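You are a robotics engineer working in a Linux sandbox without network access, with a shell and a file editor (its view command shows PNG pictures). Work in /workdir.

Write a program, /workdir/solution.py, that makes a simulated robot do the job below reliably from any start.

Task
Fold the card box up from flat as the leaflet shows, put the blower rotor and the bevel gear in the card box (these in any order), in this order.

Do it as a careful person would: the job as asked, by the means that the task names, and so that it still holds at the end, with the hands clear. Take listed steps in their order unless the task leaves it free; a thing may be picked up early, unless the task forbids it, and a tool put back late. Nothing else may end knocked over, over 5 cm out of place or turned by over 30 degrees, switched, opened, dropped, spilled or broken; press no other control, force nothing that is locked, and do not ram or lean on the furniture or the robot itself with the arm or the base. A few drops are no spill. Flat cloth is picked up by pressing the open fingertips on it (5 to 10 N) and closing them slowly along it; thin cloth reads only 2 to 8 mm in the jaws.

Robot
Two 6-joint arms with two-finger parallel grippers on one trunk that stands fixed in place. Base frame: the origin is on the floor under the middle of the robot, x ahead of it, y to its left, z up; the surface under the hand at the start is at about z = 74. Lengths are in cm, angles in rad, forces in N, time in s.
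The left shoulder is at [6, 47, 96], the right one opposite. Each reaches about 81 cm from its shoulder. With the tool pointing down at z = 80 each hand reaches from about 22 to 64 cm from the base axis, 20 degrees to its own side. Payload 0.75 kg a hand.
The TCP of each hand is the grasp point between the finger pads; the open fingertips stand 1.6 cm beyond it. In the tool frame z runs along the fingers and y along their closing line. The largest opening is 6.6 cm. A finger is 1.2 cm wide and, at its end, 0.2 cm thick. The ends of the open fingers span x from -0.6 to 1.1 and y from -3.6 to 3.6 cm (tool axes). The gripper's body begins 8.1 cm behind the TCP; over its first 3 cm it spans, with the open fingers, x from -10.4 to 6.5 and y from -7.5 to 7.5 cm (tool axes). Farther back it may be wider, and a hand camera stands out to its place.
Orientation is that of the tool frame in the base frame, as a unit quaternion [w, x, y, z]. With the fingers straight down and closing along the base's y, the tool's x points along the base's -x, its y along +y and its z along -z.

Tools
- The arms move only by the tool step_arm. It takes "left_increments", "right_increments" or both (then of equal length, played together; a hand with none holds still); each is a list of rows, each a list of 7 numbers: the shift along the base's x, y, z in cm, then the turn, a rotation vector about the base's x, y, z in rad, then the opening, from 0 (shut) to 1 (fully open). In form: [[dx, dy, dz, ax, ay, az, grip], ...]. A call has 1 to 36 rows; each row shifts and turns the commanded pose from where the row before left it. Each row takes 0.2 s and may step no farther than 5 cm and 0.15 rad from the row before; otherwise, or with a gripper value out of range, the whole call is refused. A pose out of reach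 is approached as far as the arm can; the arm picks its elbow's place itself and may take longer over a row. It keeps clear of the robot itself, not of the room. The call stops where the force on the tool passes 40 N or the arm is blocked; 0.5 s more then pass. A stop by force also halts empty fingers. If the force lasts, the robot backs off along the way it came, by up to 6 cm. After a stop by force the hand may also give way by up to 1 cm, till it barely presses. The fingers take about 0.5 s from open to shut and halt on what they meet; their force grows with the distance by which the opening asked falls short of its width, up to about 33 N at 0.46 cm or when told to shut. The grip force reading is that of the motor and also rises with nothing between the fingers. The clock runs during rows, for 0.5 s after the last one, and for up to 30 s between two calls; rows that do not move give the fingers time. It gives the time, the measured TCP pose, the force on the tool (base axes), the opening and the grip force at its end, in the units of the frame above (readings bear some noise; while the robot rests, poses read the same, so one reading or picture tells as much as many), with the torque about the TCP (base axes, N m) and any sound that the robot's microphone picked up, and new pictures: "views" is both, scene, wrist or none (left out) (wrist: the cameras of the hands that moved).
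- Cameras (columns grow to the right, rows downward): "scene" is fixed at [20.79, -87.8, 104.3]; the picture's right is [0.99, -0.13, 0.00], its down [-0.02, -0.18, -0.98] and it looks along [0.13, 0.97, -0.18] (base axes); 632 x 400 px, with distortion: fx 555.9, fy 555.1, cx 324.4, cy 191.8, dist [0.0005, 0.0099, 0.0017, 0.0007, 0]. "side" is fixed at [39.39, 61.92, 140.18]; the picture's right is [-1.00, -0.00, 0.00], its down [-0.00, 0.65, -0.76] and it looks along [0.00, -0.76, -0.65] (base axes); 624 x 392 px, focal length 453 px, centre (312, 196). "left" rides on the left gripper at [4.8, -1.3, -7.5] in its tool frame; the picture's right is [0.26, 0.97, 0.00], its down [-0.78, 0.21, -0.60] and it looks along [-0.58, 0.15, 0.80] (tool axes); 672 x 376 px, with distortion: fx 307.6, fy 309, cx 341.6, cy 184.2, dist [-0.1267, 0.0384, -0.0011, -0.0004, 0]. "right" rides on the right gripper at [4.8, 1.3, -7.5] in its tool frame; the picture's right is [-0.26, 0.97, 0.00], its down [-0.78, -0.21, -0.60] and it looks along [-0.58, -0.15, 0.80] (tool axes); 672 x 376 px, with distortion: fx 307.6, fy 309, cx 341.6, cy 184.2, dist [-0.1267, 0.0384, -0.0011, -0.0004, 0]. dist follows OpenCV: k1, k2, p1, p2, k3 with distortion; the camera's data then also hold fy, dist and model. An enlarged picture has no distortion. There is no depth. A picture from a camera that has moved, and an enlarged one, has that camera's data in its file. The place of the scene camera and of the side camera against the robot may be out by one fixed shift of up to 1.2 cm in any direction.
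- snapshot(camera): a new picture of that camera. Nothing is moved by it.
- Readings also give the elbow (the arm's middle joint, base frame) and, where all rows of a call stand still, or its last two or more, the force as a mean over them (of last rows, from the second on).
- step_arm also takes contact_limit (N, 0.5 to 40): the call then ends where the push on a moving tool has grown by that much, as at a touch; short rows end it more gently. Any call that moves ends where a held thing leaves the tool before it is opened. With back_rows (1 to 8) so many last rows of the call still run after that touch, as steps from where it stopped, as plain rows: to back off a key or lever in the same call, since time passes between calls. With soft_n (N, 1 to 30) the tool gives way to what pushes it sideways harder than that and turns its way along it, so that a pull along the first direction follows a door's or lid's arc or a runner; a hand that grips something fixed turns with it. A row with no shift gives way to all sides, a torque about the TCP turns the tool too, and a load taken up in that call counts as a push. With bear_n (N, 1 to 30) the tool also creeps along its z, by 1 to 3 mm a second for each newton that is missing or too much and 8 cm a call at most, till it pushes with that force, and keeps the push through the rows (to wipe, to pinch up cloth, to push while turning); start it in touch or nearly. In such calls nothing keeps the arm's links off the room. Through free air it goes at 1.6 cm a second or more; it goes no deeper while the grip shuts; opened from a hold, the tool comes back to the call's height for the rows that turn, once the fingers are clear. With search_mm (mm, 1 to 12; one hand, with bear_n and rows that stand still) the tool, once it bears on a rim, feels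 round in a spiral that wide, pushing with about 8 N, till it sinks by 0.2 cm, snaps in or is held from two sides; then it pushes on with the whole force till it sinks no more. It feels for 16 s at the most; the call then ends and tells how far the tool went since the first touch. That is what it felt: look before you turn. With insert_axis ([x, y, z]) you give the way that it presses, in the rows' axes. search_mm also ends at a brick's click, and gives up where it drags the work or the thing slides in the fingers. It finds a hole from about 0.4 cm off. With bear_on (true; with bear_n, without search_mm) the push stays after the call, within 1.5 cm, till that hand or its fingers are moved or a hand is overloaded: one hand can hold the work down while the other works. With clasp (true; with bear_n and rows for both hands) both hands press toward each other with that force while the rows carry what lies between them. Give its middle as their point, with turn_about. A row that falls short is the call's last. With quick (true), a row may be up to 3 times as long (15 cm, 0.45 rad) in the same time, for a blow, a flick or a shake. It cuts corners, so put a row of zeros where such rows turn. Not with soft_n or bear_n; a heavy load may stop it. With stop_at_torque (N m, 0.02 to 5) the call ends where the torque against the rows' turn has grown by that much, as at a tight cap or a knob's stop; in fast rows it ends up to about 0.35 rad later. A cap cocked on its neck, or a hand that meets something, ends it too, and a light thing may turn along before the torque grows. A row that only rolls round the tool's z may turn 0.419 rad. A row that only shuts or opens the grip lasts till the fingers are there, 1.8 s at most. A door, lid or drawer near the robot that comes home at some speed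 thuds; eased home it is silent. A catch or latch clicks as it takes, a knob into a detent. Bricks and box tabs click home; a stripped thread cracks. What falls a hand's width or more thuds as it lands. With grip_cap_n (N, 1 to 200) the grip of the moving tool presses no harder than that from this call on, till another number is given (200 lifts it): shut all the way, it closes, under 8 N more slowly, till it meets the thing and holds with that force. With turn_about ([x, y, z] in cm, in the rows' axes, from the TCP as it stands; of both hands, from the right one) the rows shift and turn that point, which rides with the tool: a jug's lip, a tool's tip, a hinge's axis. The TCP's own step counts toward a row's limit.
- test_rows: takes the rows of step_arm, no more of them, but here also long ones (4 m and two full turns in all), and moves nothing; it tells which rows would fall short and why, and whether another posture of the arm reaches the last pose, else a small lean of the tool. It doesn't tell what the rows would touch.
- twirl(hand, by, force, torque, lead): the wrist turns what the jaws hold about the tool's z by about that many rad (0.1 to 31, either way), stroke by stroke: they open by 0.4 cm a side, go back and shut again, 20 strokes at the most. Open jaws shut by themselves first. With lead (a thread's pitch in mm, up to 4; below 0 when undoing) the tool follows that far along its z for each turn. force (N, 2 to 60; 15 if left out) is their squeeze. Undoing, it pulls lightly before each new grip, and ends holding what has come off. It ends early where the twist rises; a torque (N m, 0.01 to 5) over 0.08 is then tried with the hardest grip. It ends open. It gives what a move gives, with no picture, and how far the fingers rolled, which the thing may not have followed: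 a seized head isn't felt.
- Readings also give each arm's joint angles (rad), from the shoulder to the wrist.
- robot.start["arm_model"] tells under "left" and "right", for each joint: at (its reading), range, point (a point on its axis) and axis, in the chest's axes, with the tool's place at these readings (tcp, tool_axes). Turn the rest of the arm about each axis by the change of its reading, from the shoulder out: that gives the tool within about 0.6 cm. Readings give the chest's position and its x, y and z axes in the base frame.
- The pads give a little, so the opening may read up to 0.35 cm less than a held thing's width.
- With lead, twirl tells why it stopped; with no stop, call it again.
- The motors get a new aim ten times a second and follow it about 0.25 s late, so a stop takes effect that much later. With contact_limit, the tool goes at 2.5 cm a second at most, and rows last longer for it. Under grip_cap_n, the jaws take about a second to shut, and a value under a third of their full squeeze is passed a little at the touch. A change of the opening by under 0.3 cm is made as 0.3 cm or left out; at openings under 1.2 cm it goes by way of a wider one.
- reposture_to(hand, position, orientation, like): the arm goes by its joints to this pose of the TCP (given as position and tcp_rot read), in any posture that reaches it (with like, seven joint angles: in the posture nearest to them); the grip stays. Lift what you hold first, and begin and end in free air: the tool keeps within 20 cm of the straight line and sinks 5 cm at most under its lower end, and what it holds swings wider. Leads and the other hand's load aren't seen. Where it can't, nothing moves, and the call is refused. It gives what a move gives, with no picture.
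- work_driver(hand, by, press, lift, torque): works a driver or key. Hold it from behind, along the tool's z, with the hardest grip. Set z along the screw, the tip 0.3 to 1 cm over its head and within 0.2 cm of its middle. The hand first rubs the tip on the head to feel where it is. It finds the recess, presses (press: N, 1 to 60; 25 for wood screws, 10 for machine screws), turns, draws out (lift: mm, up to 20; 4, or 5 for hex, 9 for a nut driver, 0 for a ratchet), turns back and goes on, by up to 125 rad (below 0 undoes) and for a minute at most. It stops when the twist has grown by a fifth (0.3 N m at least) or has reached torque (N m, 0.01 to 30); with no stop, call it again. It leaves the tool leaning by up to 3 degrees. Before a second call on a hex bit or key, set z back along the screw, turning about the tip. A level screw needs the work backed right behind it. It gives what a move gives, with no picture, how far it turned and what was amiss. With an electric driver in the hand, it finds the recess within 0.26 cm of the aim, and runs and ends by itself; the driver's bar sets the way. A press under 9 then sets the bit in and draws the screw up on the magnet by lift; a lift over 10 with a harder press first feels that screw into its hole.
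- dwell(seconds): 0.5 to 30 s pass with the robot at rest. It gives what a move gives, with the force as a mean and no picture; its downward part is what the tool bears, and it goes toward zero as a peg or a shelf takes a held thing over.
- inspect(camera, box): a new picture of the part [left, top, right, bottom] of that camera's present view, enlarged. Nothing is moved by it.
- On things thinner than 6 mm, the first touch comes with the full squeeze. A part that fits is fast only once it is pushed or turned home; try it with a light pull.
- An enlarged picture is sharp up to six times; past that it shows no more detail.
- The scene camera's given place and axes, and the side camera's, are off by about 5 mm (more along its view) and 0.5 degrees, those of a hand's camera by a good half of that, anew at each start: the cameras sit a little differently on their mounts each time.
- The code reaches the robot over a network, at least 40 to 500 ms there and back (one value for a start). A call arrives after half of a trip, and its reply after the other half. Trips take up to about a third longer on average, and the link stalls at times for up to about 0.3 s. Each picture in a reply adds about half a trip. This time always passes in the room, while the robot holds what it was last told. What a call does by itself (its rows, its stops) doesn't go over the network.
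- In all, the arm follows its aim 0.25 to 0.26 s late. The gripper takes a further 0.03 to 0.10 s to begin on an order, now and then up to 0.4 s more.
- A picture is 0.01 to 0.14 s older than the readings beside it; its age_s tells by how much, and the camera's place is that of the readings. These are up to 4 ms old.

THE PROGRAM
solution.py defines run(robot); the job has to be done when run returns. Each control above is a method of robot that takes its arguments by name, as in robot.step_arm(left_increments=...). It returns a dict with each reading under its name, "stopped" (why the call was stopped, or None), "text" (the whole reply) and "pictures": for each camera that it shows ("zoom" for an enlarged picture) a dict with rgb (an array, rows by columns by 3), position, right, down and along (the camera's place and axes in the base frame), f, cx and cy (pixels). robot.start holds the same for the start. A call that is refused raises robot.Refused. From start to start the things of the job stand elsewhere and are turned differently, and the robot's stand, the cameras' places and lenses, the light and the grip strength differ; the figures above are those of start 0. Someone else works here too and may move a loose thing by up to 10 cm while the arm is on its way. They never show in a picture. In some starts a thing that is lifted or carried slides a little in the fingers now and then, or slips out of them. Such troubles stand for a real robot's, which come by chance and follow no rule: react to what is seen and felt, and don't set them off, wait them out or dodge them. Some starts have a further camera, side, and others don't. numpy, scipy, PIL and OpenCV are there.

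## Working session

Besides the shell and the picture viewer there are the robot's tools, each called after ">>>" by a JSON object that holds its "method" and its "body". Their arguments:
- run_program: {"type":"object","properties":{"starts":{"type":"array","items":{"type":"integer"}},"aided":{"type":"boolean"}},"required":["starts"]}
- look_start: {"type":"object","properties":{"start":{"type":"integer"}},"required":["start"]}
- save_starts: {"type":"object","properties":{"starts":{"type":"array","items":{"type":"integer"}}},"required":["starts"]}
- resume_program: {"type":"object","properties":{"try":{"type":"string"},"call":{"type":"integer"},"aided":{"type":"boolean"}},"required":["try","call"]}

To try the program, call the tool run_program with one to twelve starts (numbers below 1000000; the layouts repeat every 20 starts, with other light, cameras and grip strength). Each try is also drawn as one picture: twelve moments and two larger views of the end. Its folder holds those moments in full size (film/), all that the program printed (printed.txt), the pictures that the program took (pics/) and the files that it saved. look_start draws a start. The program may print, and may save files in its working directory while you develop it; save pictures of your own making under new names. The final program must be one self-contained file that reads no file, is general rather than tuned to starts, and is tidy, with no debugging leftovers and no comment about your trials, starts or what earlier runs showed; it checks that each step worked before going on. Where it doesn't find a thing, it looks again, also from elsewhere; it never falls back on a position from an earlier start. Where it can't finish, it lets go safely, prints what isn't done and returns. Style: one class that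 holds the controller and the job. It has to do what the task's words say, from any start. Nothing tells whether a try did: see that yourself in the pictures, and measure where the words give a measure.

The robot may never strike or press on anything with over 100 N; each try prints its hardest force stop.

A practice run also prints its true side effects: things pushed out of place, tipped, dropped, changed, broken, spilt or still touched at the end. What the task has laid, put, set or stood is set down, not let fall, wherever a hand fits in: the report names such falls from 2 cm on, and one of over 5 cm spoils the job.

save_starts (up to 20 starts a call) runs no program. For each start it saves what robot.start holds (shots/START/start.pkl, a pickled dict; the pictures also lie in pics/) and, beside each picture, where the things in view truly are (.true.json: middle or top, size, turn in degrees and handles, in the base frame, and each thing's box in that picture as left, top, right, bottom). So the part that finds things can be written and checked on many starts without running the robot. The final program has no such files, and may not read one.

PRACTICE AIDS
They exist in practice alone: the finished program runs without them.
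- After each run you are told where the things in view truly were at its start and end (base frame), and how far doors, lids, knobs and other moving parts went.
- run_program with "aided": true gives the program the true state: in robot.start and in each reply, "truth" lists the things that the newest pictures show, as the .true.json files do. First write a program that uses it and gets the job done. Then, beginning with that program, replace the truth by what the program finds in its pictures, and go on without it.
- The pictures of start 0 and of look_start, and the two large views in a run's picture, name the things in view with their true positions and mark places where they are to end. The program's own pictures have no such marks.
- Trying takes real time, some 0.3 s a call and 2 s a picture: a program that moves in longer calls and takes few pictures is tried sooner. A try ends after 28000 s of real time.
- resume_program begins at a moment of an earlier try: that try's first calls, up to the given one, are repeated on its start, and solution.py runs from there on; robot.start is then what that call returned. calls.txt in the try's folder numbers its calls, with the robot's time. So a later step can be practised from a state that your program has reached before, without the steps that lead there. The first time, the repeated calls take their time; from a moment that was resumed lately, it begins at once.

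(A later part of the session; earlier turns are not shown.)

```bash
cd /workdir; cat p2.py
```

```text
# ---- Pictures ----

RADII = (40, 30, 20, 14, 10, 6, 4, 3)
PARTS = {"blower rotor": ((2.2, 0), (2.2, 2.6)), "bevel gear": ((2.05, 0), (2.05, 0.8), (0.8, 2.4))}  # radius, height
PART_FOOT = 0.35


def make_view(picture, white=(1, 1, 1)):
    """An undistorted picture in neutral colours, with its camera."""
    K = np.array([[picture["f"], 0, picture["cx"]], [0, picture.get("fy", picture["f"]), picture["cy"]], [0, 0, 1.0]])
    rgb = np.ascontiguousarray(picture["rgb"], np.uint8)
    if picture.get("dist") is not None:
        rgb = cv2.undistort(rgb, K, np.array(picture["dist"], float))
    u, _, vt = np.linalg.svd(np.c_[picture["right"], picture["down"], picture["along"]])
    view = SimpleNamespace(K=K, eye=np.array(picture["position"], float), axes=u @ vt, valid=np.zeros(rgb.shape[:2], np.uint8))
    view.valid[2:-2, 2:-2] = 1
    sort_colours(view, cv2.GaussianBlur(rgb.astype(np.float32), (0, 0), 0.7) / np.float32(white))
    return view


def sort_colours(view, rgb):
    red, green, blue = rgb.transpose(2, 0, 1)
    view.rgb, view.light = rgb, rgb.mean(2)
    view.warm, view.tint = np.maximum(red - blue, 0), (red - blue) / (red + blue + 12)
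    orange = (red - green > 0.6 * (red - blue)) & (red - green > 0.18 * red + 4)
    view.parts = dict(zip(PARTS, (orange, (blue - red > 0.25 * blue + 4) & (blue - green > 0.15 * blue + 2))))
    view.teal = (green - red > 0.2 * green + 4) & (blue < 1.15 * green)
    view.card = (view.tint > 0.115) & (red > 42) & (green > 0.62 * red) & (green < 0.97 * red) & ~orange
    view.bare = (abs(view.tint) < 0.085) & (view.light > 50)


def table_colour(view):
    """The colour cast of the grey table in front of the robot."""
    v, u = np.nonzero(view.valid)
    rgb, ground = view.rgb[v, u], on_level(view, np.c_[u, v], 0)
    grey = (rgb.min(1) > 0.77 * rgb.max(1)) & (rgb.min(1) > 45) & (abs(ground[:, :2] - [34, 0]) < [18, 50]).all(1)
    colour = np.median(rgb[grey], 0) if grey.sum() > 500 else np.ones(3)
    return colour / colour.mean()


def project(view, points):
    q = (points - view.eye) @ view.axes @ view.K.T
    return q[..., :2] / np.maximum(q[..., 2:], 1e-3)


def rays(view, pixels):
    return np.concatenate([pixels, np.ones_like(pixels[..., :1])], -1) @ (view.axes @ np.linalg.inv(view.K)).T


def on_level(view, pixels, height):
    """Where the rays through these pixels are at this height over the table."""
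    way = rays(view, pixels)
    return view.eye + way * ((TABLE + height - view.eye[2]) / np.minimum(way[..., 2:], -1e-3))


def usable(view, pixels):
    u, v = np.round(np.clip(pixels, -1, 1e4)).astype(int).T
    height, width = view.valid.shape
    return view.valid[np.clip(v, 0, height - 1), np.clip(u, 0, width - 1)].T > 0


def sample(image, points):
    return map_coordinates(image, [points[..., 1], points[..., 0]], order=1, mode="nearest")


def shift_view(view, offset, rotation):
    """Move a camera, and turn it about its hand's fingertips."""
    r = from_rotvec(rotation)
    view.eye, view.axes = view.pivot + offset + r @ (view.eye - view.pivot), r @ view.axes
    view.pivot = view.pivot + offset


def mount_view(view, tips, rotation, eye, axes, opening):
    """Put the camera on a hand at this pose, and blank out that hand's fingers."""
    view.eye, view.axes = eye, axes
    for s in (-1, 1):
        corners = [(x, s * (opening / 2 + y), z) for x, y, z in
                   ((-0.2, 0, 1.65), (0.95, 0, 1.65), (0.95, 0.2, 1.65), (-2.2, 0.2, -4.5), (2.25, 0.2, -4.5),
                    (2.25, 2.75, -4.5), (1.6, 1.5, -1.4), (0, 4.5, -4.5), (-2.4, 0.2, -7), (1.5, 0.2, -7), (1, 5, -7))]
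        hull = cv2.convexHull(np.int32(np.clip(project(view, np.array(corners)), -5000, 5000)))
        cv2.fillConvexPoly(view.valid, hull, 0)
        cv2.polylines(view.valid, [hull], True, 0, 5)
    view.pivot, view.eye, view.axes = tips, tips + rotation @ (eye - TIP), rotation @ axes


def finger_edges(opening):
    edges = []
    for s in (-1, 1):
        y = s * opening / 2
        edges += [((-0.12, y, 1.6), (0.86, y, 1.6)), ((-0.12, y, 1.6), (-1.27, y + 0.28 * s, -1.9)),
                  ((0.86, y + 0.08 * s, 1.6), (1.49, y + 1.31 * s, -1.4))]
    return np.array(edges)


def find_mount(view, eye, axes, opening):
    """The hand camera's true place in the tool frame, from where the fingertips show."""
    light = cv2.GaussianBlur(np.minimum(view.rgb.max(2), 110), (0, 0), 0.7)
    grid = np.array(list(itertools.product(range(-6, 7), repeat=3)))
    for step in (0.12, 0.025):
        eyes = eye + grid * step
        q = (finger_edges(opening) - eyes[:, None, None]) @ axes @ view.K.T
        q = q[..., :2] / q[..., 2:]
        a, b = q[:, :, 0], q[:, :, 1]
        normal = unit((b - a)[..., ::-1] * [1, -1])
        middle = q.reshape(len(eyes), 2, 6, 2).mean(2).repeat(3, 1)
        normal = 1.2 * (normal * np.sign((((a + b) / 2 - middle) * normal).sum(-1, keepdims=True)))[:, :, None]
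        points = a[:, :, None] + (b - a)[:, :, None] * np.linspace(0.1, 0.9, 8)[:, None]
        eye = eyes[(sample(light, points + normal) - sample(light, points - normal)).mean((1, 2)).argmax()]
    return eye


def match_edges(view, placed, radius):
    """Pair the model's visible card borders with borders in the picture, up to `radius` pixels away."""
    r, t = placed[0][RIM_PANEL], placed[1][RIM_PANEL]
    points = np.einsum("nij,nj->ni", r, RIM_POINT) + t
    pixels = project(view, points)
    along = unit(project(view, points + 0.05 * np.einsum("nij,nj->ni", r, RIM_ALONG)) - pixels)
    keep = np.flatnonzero(usable(view, pixels) & ((points - view.eye) @ view.axes[:, 2] > 3))
    points, pixels, along = points[keep], pixels[keep], along[keep]
    normal = along[:, ::-1] * [1, -1]
    seen = cast(placed, view.eye, points - view.eye)[1] > 1 - 0.25 / np.linalg.norm(points - view.eye, axis=1)
    sides = np.array([cast(placed, view.eye, rays(view, pixels + d * normal))[0] == 1 for d in (-2, -0.4, 0.4, 1.1, 2, -1.1)])
    ahead, behind = sides[[2, 3, 4]], sides[[1, 5, 0]]
    forward, backward = behind.all(0) & ~ahead[:2].any(0), ahead.all(0) & ~behind[:2].any(0)
    normal[backward] *= -1
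    chosen = seen & (forward | backward)
    if radius > 6:
        chosen &= cast(placed, view.eye, rays(view, pixels + 0.5 * min(radius, 20) * normal))[0] == 0
    keep, points, pixels, along, normal = keep[chosen], points[chosen], pixels[chosen], along[chosen], normal[chosen]
    steps = np.arange(-radius - 3, radius + 3.1, 0.5)
    line = pixels[:, None] + normal[:, None] * steps[:, None]
    warm, tint = (sum(sample(image, line + k * along[:, None]) for k in (-2, 0, 2)) / 3 for image in (view.warm, view.tint))
    inside, beyond = (warm[:, 2:-10] + warm[:, 4:-8]) / 2, (warm[:, 8:-4] + warm[:, 9:-3]) / 2
    clear = usable(view, line)
    strength = (inside - beyond) / (inside + beyond + 15) * (tint[:, 2:-10] > 0.11) * clear[:, :-12] * clear[:, 12:]
    steps = steps[6:-6]
    slope = (warm[:, 5:-7] - warm[:, 7:-5]) / (inside + beyond + 15)
    score = np.where(strength > 0.12, np.minimum(strength, 0.3) + slope, 0) * np.exp(-0.5 * (steps / radius) ** 2)
    best = score.argmax(1)
    found = score[np.arange(len(best)), best] > 0
    return RIM_PANEL[keep][found], points[found], normal[found], steps[best][found]


def fit_box(views, box, angles, box_sd, angle_sd, hand_sd):
    """Refine the box's pose, its creases' angles and the pose error of the hand that took these views."""
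    views, box, angles = [copy.copy(view) for view in views], np.array(box, float), np.array(angles, float)
    sd = np.concatenate([box_sd, angle_sd[1:], hand_sd]).astype(float)
    moved = np.zeros(len(sd))
    for radius in RADII:
        placed = place_panels(box, angles)
        jacobians, errors = [], []
        for view in views:
            panel, points, normal, error = match_edges(view, placed, radius)
            pixels = project(view, points)
            pull = np.stack([((project(view, points + 0.01 * e) - pixels) * normal).sum(1) / 0.01 for e in np.eye(3)], 1)
            jacobian = np.zeros((len(points), len(sd)))
            jacobian[:, :2] = pull[:, :2]
            for j, (_, pivot, axis, _, _) in enumerate(PANELS):
                lever = points - (placed[0][j] @ pivot + placed[1][j])
                jacobian[:, 2 + j] = np.cross(lever, pull) @ (placed[0][j] @ axis) * CARRIES[j, panel] * math.radians(1)
            jacobian[:, 15:] = -np.c_[pull, np.cross(points - view.pivot, pull) * math.radians(1)]
            jacobians.append(jacobian * sd)
            errors.append(error)
        jacobian, error = np.vstack(jacobians), np.concatenate(errors)
        step = np.zeros(len(sd))
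        for scale in (radius, radius / 2, radius / 3.5, radius / 3.5):
            weight = 1 / (1 + ((error - jacobian @ step) / scale) ** 2) ** 2 / (3 + radius / 2)
            normal_matrix = jacobian.T @ (jacobian * weight[:, None]) + np.eye(len(sd))
            step = np.linalg.solve(normal_matrix, jacobian.T @ (weight * error) - moved)
        moved += step
        change = step * sd
        box += change[:3]
        angles[1:] += change[3:15]
        for view in views:
            shift_view(view, change[15:18], np.radians(change[18:]))
    wrong, uneven = mismatch(views, box, angles)
    return SimpleNamespace(box=box, angles=angles, views=views, wrong=wrong, cost=wrong + uneven,
                           edges=int((abs(error - jacobian @ step) < 1.5).sum()))


def mismatch(views, box, angles):
    """How far the model is from explaining the pictures: the share of its area that is off, and that of uneven shading."""
    wrong, uneven, total = 20.0, 0.0, 20.0
    for view in views:
        height, width = view.valid.shape
        v, u = np.mgrid[2:height:4, 2:width:4].reshape(2, -1)
        ground = on_level(view, np.c_[u, v], 0)
        near = (abs((ground[:, :2] - box[:2]) @ turn(EZ, box[2])[:2, :2]) < [16, 28]).all(1)
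        label, _, panel = cast(place_panels(box, angles), view.eye, rays(view, np.c_[u, v]))
        card, bare = (mask[v, u] & (view.valid[v, u] > 0) for mask in (view.card, view.bare))
        wrong += (card & near & (label == 0)).sum() + (bare & (label == 1)).sum()
        total += (card & (near | (label > 0))).sum()
        for index in range(13):
            on = card & (panel == index)
            if on.sum() > 5:
                shade = np.log(view.light[v[on], u[on]])
                uneven += np.minimum(((shade - np.median(shade)) / 0.4) ** 2, 1).sum()
    return wrong / total, uneven / total


def search_box(views, angles):
    """A few box poses, anywhere on the table, that put the most of the model's rim on card-coloured pixels."""
    rotations, shifts = place_panels((0, 0, 0), angles)
    points = np.einsum("nij,nj->ni", rotations[RIM_PANEL], RIM_POINT) + shifts[RIM_PANEL]
    middles = np.array([r @ panel[3].mean(0) + t for r, t, panel in zip(rotations, shifts, PANELS)])
    points = (points + 0.8 * unit(middles[RIM_PANEL] - points))[::7]
    grid = np.array([(x, y, 0) for x in range(14, 56) for y in range(-18, 42)])
    worths = [(view.card - 1.5 * view.bare) * view.valid for view in views]
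    found = []
    for heading in range(-72, 73, 4):
        score = np.zeros(len(grid))
        for view, worth in zip(views, worths):
            pixels = project(view, grid[:, None] + points @ turn(EZ, heading).T)
            u, v = np.clip(pixels, 0, np.array(worth.shape[::-1]) - 1).astype(int).T
            score += worth[v, u].sum(0)
        found.append((score.max(), *grid[score.argmax(), :2], heading))
    poses = []
    for _, *pose in sorted(found, reverse=True):
        if all(abs(pose[2] - better[2]) > 14 for better in poses):
            poses.append(pose)
    return poses[:3]


def middle_of(hull):
    moments = cv2.moments(hull)
    return np.array([moments["m10"], moments["m01"]]) / moments["m00"]


def find_part(view, name):
    """How well the best patch of a part's colour matches its outline (0 to 1), and where the part then stands."""
    rings = np.array([(r * cos(a), r * sin(a), TABLE + PART_FOOT + z) for r, z in PARTS[name] for a in range(0, 360, 15)])
    mask = cv2.morphologyEx(view.parts[name] * view.valid, cv2.MORPH_CLOSE, np.ones((5, 5), np.uint8))
    best = 0.0, None
    for contour in cv2.findContours(mask, cv2.RETR_EXTERNAL, cv2.CHAIN_APPROX_SIMPLE)[0]:
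        hull = cv2.convexHull(np.float32(contour))
        if cv2.contourArea(hull) < 120:
            continue
        seen = on_level(view, middle_of(hull), 1.5) * [1, 1, 0]
        if not (10 < seen[0] < 62 and abs(seen[1]) < 62):
            continue
        place = seen
        for _ in range(3):
            model = cv2.convexHull(np.float32(project(view, rings + place)))
            place = place + seen - on_level(view, middle_of(model), 1.5) * [1, 1, 0]
        shared = cv2.intersectConvexConvex(hull, model)[0]
        left, top, width, height = cv2.boundingRect(contour)
        cloth = view.teal[max(top - 4, 0):top + height + 4, max(left - 4, 0):left + width + 4].mean()
        score = shared / (cv2.contourArea(hull) + cv2.contourArea(model) - shared) - cloth
        if score > best[0]:
            best = score, place + TABLE * EZ
    return best
```

```bash
cd /workdir; sed -n 1,420p p3.py
```

```text
# ---- The robot and the job ----

DOWN = np.diag([-1.0, 1.0, -1.0])
NO_PUSH = np.zeros(3)
JOINTS = [0, 1, 3, 4, 5, 6]
PLAY = np.array([4.5, 11.0, 8.5, 2.5, 2.5, 5.5]) * 1e-3  # rad by which friction holds each joint behind its aim
SAG = np.array([0, 0.62, 0, 0.5, 0.4, 0]) * 1e-3  # rad for each cm of level lever
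GIVE = 1 / np.array([6500, 28000, 16000, 2500, 2500, 1300])  # rad for each N cm
MOST_LEAD = np.array([1.1, 1.1, 1.1, 0.022, 0.022, 0.022])
WALL_LENGTH, WALL_MOMENT = 6.25, 30.0
WALLS, EARS = (1, -1), ((-1, 1), (1, 1), (1, -1), (-1, -1))
PLACES = dict(zip(PARTS, ((0, 1.5), (0, -4.0))))
WORST_MATCH = 0.16


def other(hand):
    return HANDS[hand == "left"]


def own_side(hand):
    return 1 if hand == "left" else -1


def hand_at(end):
    return HANDS[end < 0]


def flap(end, *values):
    return {outer(end) + k: value for k, value in enumerate(values)}


class BoxJob:
    """A step that does not work raises RuntimeError; the hands are then cleared and the scene is looked at afresh."""

    def __init__(self, robot):
        self.robot = robot
        self.reading = robot.start
        self.aim, self.grip, self.push, self.sense, self.ahead = {}, {}, {}, {}, {}
        self.offset, self.twist, self.doubt, self.camera, self.white = {}, {}, {}, {}, {}
        self.home = {hand: self.joints(hand) for hand in HANDS}
        for hand in HANDS:
            self.aim[hand] = self.read(hand)
            self.grip[hand], self.push[hand], self.sense[hand] = 1.0, NO_PUSH, np.zeros(6)
            self.ahead[hand] = self.lead(hand, self.joints(hand))
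            self.offset[hand], self.twist[hand], self.doubt[hand] = np.zeros(3), np.eye(3), (0, 0, 0.5, 4, 4, 4)
            view = make_view(robot.start["pictures"][hand])
            axes = self.read(hand)[1].T @ view.axes
            self.camera[hand] = find_mount(view, np.array([4.8, -1.3 * own_side(hand), -7.5]), axes, self.opening(hand)), axes
        self.box, self.angles, self.parts = np.zeros(3), np.zeros(13), {}
        self.pinching, self.clicks = None, 0
        self.carried, self.lean, self.foot = None, 0, 0.0
        self.seen, self.squared, self.locked, self.packed = False, False, set(), set()

    # ---- Where things are ----

    def read(self, hand):
        return np.array(self.reading[hand + "_position"], float), from_quaternion(self.reading[hand + "_tcp_rot"])

    def corrected(self, hand, pose):
        return pose[0] + pose[1] @ TIP + self.offset[hand], self.twist[hand] @ pose[1]

    def pose(self, hand):
        """The point between the fingertips and the tool's axes, as they truly are."""
        return self.corrected(hand, self.read(hand))

    def target(self, hand):
        """The same for the pose that the hand was last sent to."""
        return self.corrected(hand, self.aim[hand])

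    def opening(self, hand):
        return float(self.reading[hand + "_opening"])

    def force(self, hand):
        return np.array(self.reading[hand + "_ft_force"], float)

    def frame(self):
        return turn(EZ, self.box[2])

    def world(self, point):
        return self.frame() @ np.asarray(point, float) + [self.box[0], self.box[1], TABLE]

    def local(self, point):
        return self.frame().T @ (point - [self.box[0], self.box[1], TABLE])

    def changed(self, changes):
        angles = self.angles.copy()
        angles[list(changes)] = list(changes.values())
        return angles

    def on_panel(self, index, point, changes):
        """Where a point of the flat blank is, in the box's frame, with these creases' angles changed."""
        rotations, shifts = place_panels((0, 0, 0), self.changed(changes))
        return rotations[index] @ point + shifts[index] - TABLE * EZ

    def on_flap(self, end, rise, roll, distance):
        """A point on the underside of an end flap's last panel, with the flap raised and its top rolled by these angles."""
        return self.on_panel(outer(end) + 2, [0, distance * end, 0], flap(end, rise, roll / 2, roll / 2))

    def tool(self, yaw=0.0, lean_x=0.0, lean_y=0.0, swing=0.0):
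        """Tool axes: fingers down, turned by yaw, the wrist tipped toward the box's +x and +y, all of it turned by swing."""
        return self.frame() @ turn(EZ, swing) @ turn(EY, lean_x) @ turn(EX, -lean_y) @ turn(EZ, yaw) @ DOWN

    def by_finger(self, point, axes, side, opening=OPEN):
        """Where the hand must be for the lowest corner of its finger on this side to be at a point of the box's frame."""
        across = axes[:, 1] * np.sign(axes[:, 1] @ self.frame() @ side)
        return self.world(point) + 0.5 * abs(axes[2, 0]) * EZ - across * opening / 2

    def clear_of_tray(self, reach, least):
        """The y for the box's middle at which what reaches this far to its right stays off the parts' tray."""
        return max([least] + [self.parts[name][1] + 6.8 + reach for name in PARTS if name not in self.packed])

    # ---- The arms ----

    def joints(self, hand):
        return np.array(self.reading[hand + "_joint angles"], float)[JOINTS]

    def chain(self, hand, joints):
        """The TCP, the tool's axes and the Jacobian at these joint angles."""
        model = self.robot.start["arm_model"][hand]
        rotation, shift = np.array(self.reading["chest axes"]).T, np.array(self.reading["chest position"], float)
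        points, axes = [], []
        for k, angle in zip(JOINTS, joints):
            point, axis = np.array(model["point"][k]), unit(model["axis"][k])
            points.append(rotation @ point + shift)
            axes.append(rotation @ axis)
            r = from_rotvec(axis * (angle - model["at"][k]))
            shift, rotation = shift + rotation @ (point - r @ point), rotation @ r
        position = rotation @ model["tcp"] + shift
        return position, rotation @ np.transpose(model["tool_axes"]), np.c_[np.cross(axes, position - points), axes].T

    def solve(self, hand, joints, position, axes, rounds=2):
        for _ in range(rounds):
            now, now_axes, jacobian = self.chain(hand, joints)
            weighted = jacobian * [[1], [1], [1], [20], [20], [20]]
            miss = np.r_[position - now, 20 * rotvec(axes @ now_axes.T)]
            joints = joints + np.clip(np.linalg.solve(weighted.T @ weighted + 0.5 * np.eye(6), weighted.T @ miss), -0.4, 0.4)
        return joints

    def reaches(self, hand, point, axes, margin=0.04):
        """Whether the arm can take this pose with its joints inside their ranges and the elbow still bent."""
        axes = self.twist[hand].T @ axes
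        position = point - self.offset[hand] - axes @ TIP
        joints = self.home[hand]
        start, start_axes, _ = self.chain(hand, joints)
        swing = rotvec(axes @ start_axes.T)
        for t in np.linspace(1 / 8, 1, 8):
            joints = self.solve(hand, joints, start + (position - start) * t, from_rotvec(swing * t) @ start_axes, 3)
        low, high = np.array(self.robot.start["arm_model"][hand]["range"])[JOINTS].T
        return (np.linalg.norm(self.chain(hand, joints)[0] - position) < 0.1
                and (joints > low + margin).all() and (joints < high - margin).all())

    def first_reachable(self, hand, points, choices):
        """The first of these sets of arguments of tool() with which the hand reaches all these points of the box's frame."""
        for choice in choices:
            if all(self.reaches(hand, self.world(point), self.tool(*choice)) for point in points):
                log(' axes', hand, choice)  #D
                return choice
        log(' unreachable', hand, points, choices[0], self.box)  #D
        raise RuntimeError("the work lies out of reach")

    def lead(self, hand, joints):
        """How far the command must lie from a pose, given the joints' friction and sag and the wanted push."""
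        position, axes, jacobian = self.chain(hand, joints)
        load = jacobian.T @ np.r_[self.push[hand], np.cross(axes @ TIP, self.push[hand])]
        ahead, ahead_axes, _ = self.chain(hand, joints + PLAY * self.sense[hand] + SAG * jacobian[2] + GIVE * load)
        return np.r_[ahead - position, rotvec(ahead_axes @ axes.T)]

    def rows(self, hand, path):
        """Command rows that take a hand along a list of (TCP, tool axes, grip, push)."""
        position, axes = self.aim[hand]
        joints = self.solve(hand, self.joints(hand), position, axes)
        rows = []
        for next_position, next_axes, self.grip[hand], self.push[hand] in path:
            before, joints = joints, self.solve(hand, joints, next_position, next_axes)
            self.sense[hand] = np.clip(self.sense[hand] + (joints - before) / 0.0015, -1, 1)
            lead = self.ahead[hand] + np.clip(self.lead(hand, joints) - self.ahead[hand], -MOST_LEAD, MOST_LEAD)
            swing = from_rotvec(lead[3:]) @ next_axes @ axes.T @ from_rotvec(-self.ahead[hand][3:])
            shift = next_position - position + lead[:3] - self.ahead[hand][:3]
            rows.append([*map(float, shift), *map(float, rotvec(swing)), self.grip[hand]])
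            position, axes, self.ahead[hand] = next_position, next_axes, lead
        self.aim[hand] = position, axes
        return rows

    def take(self, reply):
        self.reading = reply
        self.clicks += sum(line.count("click") for line in reply["text"].splitlines() if line.startswith("heard"))
        self.heard(reply)  #D

    def move(self, speed=3.0, spin=0.11, rebase=True, **ways):
        """Send hands through lists of (fingertip point, tool axes, grip, push); None or nothing keeps what was."""
        options = {k: ways.pop(k) for k in list(ways) if k not in HANDS}
        paths = {hand: [] for hand in ways}
        state = {hand: (*self.target(hand), self.grip[hand], self.push[hand]) for hand in ways}
        for leg in range(max(map(len, ways.values()))):
            goals = {hand: [old if new is None else new for old, new in itertools.zip_longest(state[hand], way[min(leg, len(way) - 1)])]
                     for hand, way in ways.items()}
            swings = {hand: rotvec(goals[hand][1] @ state[hand][1].T) for hand in ways}
            count = max(math.ceil(max(np.linalg.norm(goals[hand][0] - state[hand][0]) / speed, np.linalg.norm(swings[hand]) / spin,
                                      np.linalg.norm(goals[hand][3] - state[hand][3]) / 6, 1)) for hand in ways)
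            for hand, t in itertools.product(ways, np.arange(1, count + 1) / count):
                (point, axes, _, push), goal = state[hand], goals[hand]
                axes = self.twist[hand].T @ from_rotvec(swings[hand] * t) @ axes
                position = point + (goal[0] - point) * t - self.offset[hand] - axes @ TIP
                paths[hand].append((position, axes, float(np.clip(goal[2], 0, 1)), push + (goal[3] - push) * t))
            state = goals
        for first in range(0, max(map(len, paths.values())), 36):
            rows = {hand + "_increments": self.rows(hand, path[first:first + 36]) for hand, path in paths.items()}
            self.take(self.robot.step_arm(**rows, **options))
            if self.reading["stopped"]:
                for hand in HANDS:
                    self.push[hand], self.aim[hand] = NO_PUSH, self.read(hand)
                    self.ahead[hand] = self.lead(hand, self.joints(hand))
                raise RuntimeError("a move was stopped")
        if rebase:
            for hand in ways:
                self.aim[hand] = self.read(hand)
        if max(map(float, re.findall(r"short by ([0-9.]+) cm", self.reading["text"])), default=0) > 1:
            raise RuntimeError("a pose was out of reach")

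    def go(self, hand, point=None, axes=None, grip=None, push=None, **options):
        self.move(**{hand: [(point, axes, grip, push)]}, **options)

    def keep(self, seconds):
        """Hold a fold: the longer a crease is held, the less it springs back."""
        self.take(self.robot.dwell(seconds=seconds))

    def anchor(self, hand, axes=1):
        """Take the place where a pressing hand has stuck as its aim, along these axes. Returns how far off it was."""
        miss = (self.pose(hand)[0] - self.target(hand)[0]) * axes
        self.aim[hand] = self.aim[hand][0] + miss, self.aim[hand][1]
        self.ahead[hand] = self.ahead[hand] - np.r_[miss, 0, 0, 0]
        return np.linalg.norm(miss)

    def settle(self, hand, point, axes):
        """Go to a pose in free air, and correct what is left."""
        for _ in range(3):
            now, now_axes = self.pose(hand)
            if np.linalg.norm(point - now) < 0.15 and np.linalg.norm(rotvec(axes @ now_axes.T)) < 0.01:
                return
            self.go(hand, point, axes)

    def travel(self, hand, point, axes, grip, height=12):
        """Up, across and down."""
        if self.pinching == hand:
            self.pinching = None
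            self.move(**{hand: [(None, None, 0.45, NO_PUSH), (), ()]})
        start, start_axes = self.target(hand)
        high = [np.r_[p[:2], max(p[2], TABLE + height)] for p in (start, point)]
        halfway = [((high[0] + high[1]) / 2, DOWN)] if np.linalg.norm(rotvec(axes @ start_axes.T)) > 2.2 else []
        self.move(**{hand: [(None, None, None, NO_PUSH), (high[0],), *halfway, (high[1], axes, grip), (point,)]})

    def withdraw(self, hand, distance):
        """Lift a hand off the box and take it at least this far from the box's middle, to its own side."""
        side, now = own_side(hand), self.local(self.pose(hand)[0])
        if now[1] * side < distance - 2 or now[2] < 12:
            self.travel(hand, self.world([0, distance * side, 16]), self.tool(90 * side, 0, 15 * side), 1)

    # ---- Looking ----

    def hand_view(self, hand):
        reply = self.robot.snapshot(camera=hand)
        self.heard(reply)  #D
        view = make_view(reply["pictures"][hand], self.white.get(hand, (1, 1, 1)))
        mount_view(view, *self.pose(hand), *self.camera[hand], self.opening(hand))
        if hand not in self.white:
            self.white[hand] = table_colour(view)
            sort_colours(view, view.rgb / np.float32(self.white[hand]))
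        return view

    def match(self, hand, views, poses, box_sd, loose, guesses):
        """Update the box's pose, the loose creases' angles and the hand's own error from its views.

        Each guess names other angles that creases may have; the one that suits the pictures best is kept.
        """
        angle_sd = np.zeros(13)
        angle_sd[list(loose)] = list(loose.values())
        fits = [fit_box(views, pose, self.changed(guess), box_sd, angle_sd, self.doubt[hand]) for pose in poses for guess in guesses]
        fit = min(fits, key=lambda fit: fit.cost)
        self.matched(hand, views, poses, box_sd, angle_sd, guesses, fits, fit)  #D
        if fit.wrong > WORST_MATCH:
            raise RuntimeError("the box does not look as it should")
        self.box, self.angles = fit.box, fit.angles
        self.offset[hand] = self.offset[hand] + fit.views[0].pivot - views[0].pivot
        self.twist[hand] = fit.views[0].axes @ views[0].axes.T @ self.twist[hand]
        if fit.edges > 80:
            self.doubt[hand] = (0, 0, 0.25, 1, 1, 0.5)
        return fit.views

    def look(self, hand, box_sd=(0.7, 0.7, 2), loose=None, guesses=({},)):
        self.offset[hand] = self.offset[hand] / 2
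        self.match(hand, [self.hand_view(hand)], [self.box], box_sd, loose or {}, guesses)

    def view_end(self, end, side, loose, guesses=({},)):
        """Look at one end of the box from above."""
        hand, spot = hand_at(end), [3 * side, 8 * end, 17]
        choice = self.first_reachable(hand, [spot, [0, 6 * end, 17]], [(90 * end, 0, lean * end) for lean in range(12, 40, 4)])
        self.travel(hand, self.world(spot), self.tool(*choice), 1)
        self.look(hand, (1, 1, 3), loose, guesses)

    def clear_hands(self):
        """Let go of the box and lift both hands straight up. A part in the hand is kept."""
        if self.carried and self.opening("right") < 2.5:
            self.carried = None
        self.pinching = None
        for hand in HANDS:
            point = self.target(hand)[0]
            if point[2] < TABLE + 14:
                grip = None if self.carried and hand == "right" else max(self.grip[hand], 0.45)
                self.move(**{hand: [(None, None, None, NO_PUSH), (point + 0.3 * EZ, None, grip), (), (np.r_[point[:2], TABLE + 16],)]})

    def views_from(self, *stations):
        """Pictures from high over the table, with the hands at each of these (x, left y, right y)."""
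        views = {hand: [] for hand in HANDS}
        for x, *ys in stations:
            grips = 1, None if self.carried else 1
            self.move(**{hand: [(np.array([x, y, TABLE + 26]), turn(EY, 20) @ DOWN, grip)] for hand, y, grip in zip(HANDS, ys, grips)})
            for hand in HANDS:
                views[hand].append(self.hand_view(hand))
        return views

    def survey(self, stations):
        """Find the box, the state of its folds and the parts."""
        self.clear_hands()
        views = self.views_from(*stations)
        loose = {index: 5 for index in range(1, 13) if abs(self.angles[index]) > 10}
        poses = search_box(views["left"], self.angles)
        views["left"] = self.match("left", views["left"], poses, (3, 3, 6), loose, self.states())
        try:
            views["right"] = self.match("right", views["right"], [self.box], (0.3, 0.3, 0.3), {}, [{}])
        except RuntimeError:
            log('right view unmatched')  #D
        for name in PARTS.keys() - self.packed - {self.carried}:
            score, place = max((find_part(view, name) for view in views["left"] + views["right"]), key=lambda found: found[0])
            log(' part', name, score, place, self.T.get(name, {}).get('centre'))  #D
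            if score < 0.55:
                raise RuntimeError(f"the {name} is not in sight")
            self.parts[name] = place
        self.seen = True

    def states(self):
        """The ways in which the step that is under way may have left the creases."""
        for side in WALLS:
            if self.angles[wall(side)] < 62:
                return [{wall(side): angle} for angle in (0, 20, 50, 80)]
        for side, end in EARS:
            if self.angles[ear(side, end)] < 62:
                return [{ear(side, end): angle} for angle in (-5, 40, 80)]
        for end in {-1, 1} - self.locked:
            return [flap(end, *angles) for angles in ((0, 0, 0), (20, 5, 0), (50, 24, 3), (52, 56, 37), (90, 85, 95))]
        return [{}]

    # ---- Holding and shifting the card ----

    def hover(self, hand, spots, least, most=37, grip=0.0):
        """Bring a hand over the first of these spots that it can press on, leaning away from the other hand."""
        s = own_side(hand)
        options = ((spot, (90 * s, 0, lean * s, 1.5 * (lean - least) * s)) for spot in spots for lean in range(least, most + 1, 3))
        for (x, y), choice in options:
            if all(self.reaches(hand, self.world(point), self.tool(*choice)) for point in ([x, y, -3], [x + 2, y, -3], [x, y, 9])):
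                log(' hover', hand, (x, y), choice)  #D
                self.travel(hand, self.world([x, y, 9]), self.tool(*choice), 1, 9)
                self.look(hand)
                axes = self.tool(*choice)
                self.go(hand, self.by_finger([x, y, 7], axes, EX, 0), axes, grip)
                self.go(hand, self.by_finger([x, y, 1.3], axes, EX, 0), axes, grip)
                return
        log(' unreachable', hand, spots, self.box)  #D
        raise RuntimeError("the card lies out of reach")

    def bear(self, newtons, *hands):
        """From just over the card, put the fingertips down and keep them pressing."""
        self.move(rebase=False, **{hand: [(self.target(hand)[0] - 0.9 * EZ,), (None, None, None, -newtons * EZ)] for hand in hands})
        for _ in range(3):
            if max([self.anchor(hand, EZ) for hand in hands]) < 0.1:
                break
            self.move(rebase=False, **{hand: [()] for hand in hands})

    def ease(self, hand):
        self.move(**{hand: [(None, None, None, NO_PUSH), (self.target(hand)[0] + EZ,)]})

    def clamp(self, hand):
        """From just over the card, press it down firmly. The reading holds the joints' friction as well."""
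        self.bear(17, hand)
        for _ in range(3):
            lack = 25 - self.force(hand)[2]
            if abs(lack) < 2.5:
                break
            self.go(hand, push=self.push[hand] - np.clip(lack, -6, 6) * EZ, rebase=False)
        self.show(hand, 'clamp %s' % self.push[hand])  #D

    def drag(self, goal, *hands):
        """Drag the card to a new pose under the fingertips that press on it; it takes two hands to turn it."""
        spots = {hand: self.local(self.pose(hand)[0]) for hand in hands}
        start, ways = self.box.copy(), {hand: [] for hand in hands}
        change = (np.array(goal) - start) * [1, 1, len(hands) > 1]
        for t in np.linspace(0, 1, 5):
            self.box = start + change * t + np.r_[0.6 * unit(change[:2]), 0] * t
            for hand in hands:
                ways[hand].append(self.world(spots[hand]) * [1, 1, 0] + self.target(hand)[0] * EZ)
        self.move(speed=0.9, rebase=False, **{
            hand: [(None, None, None, -10 * EZ)] + [(b, None, None, 3.3 * unit(b - a) - 10 * EZ) for a, b in zip(way, way[1:])]
            + [(), (None, None, None, -10 * EZ)] for hand, way in ways.items()})
        self.box = start + change
        for hand in hands:
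            self.anchor(hand)
            self.show(hand, 'slid %s' % self.box)  #D

    def hold(self, hand, spot, x, least=28, most=37, grip=0.0, firm=False):
        """Press the card down at this spot, and drag it till its middle is at this x and clear of the tray."""
        goal = np.array([x, self.clear_of_tray(24.5, 17), 0])
        now = self.local(self.pose(hand)[0])
        self.withdraw(other(hand), 12 if hand == "right" else 22)
        if np.linalg.norm(now[:2] - spot) > 2 or now[2] > 1.5 or self.force(hand)[2] < 8 or not self.push[hand].any():
            self.hover(hand, [spot], least, most, grip)
        elif firm or np.linalg.norm((goal - self.box)[:2]) > 1.3:
            self.ease(hand)
        else:
            return
        if np.linalg.norm((goal - self.box)[:2]) > 1.3:
            self.bear(12, hand)
```

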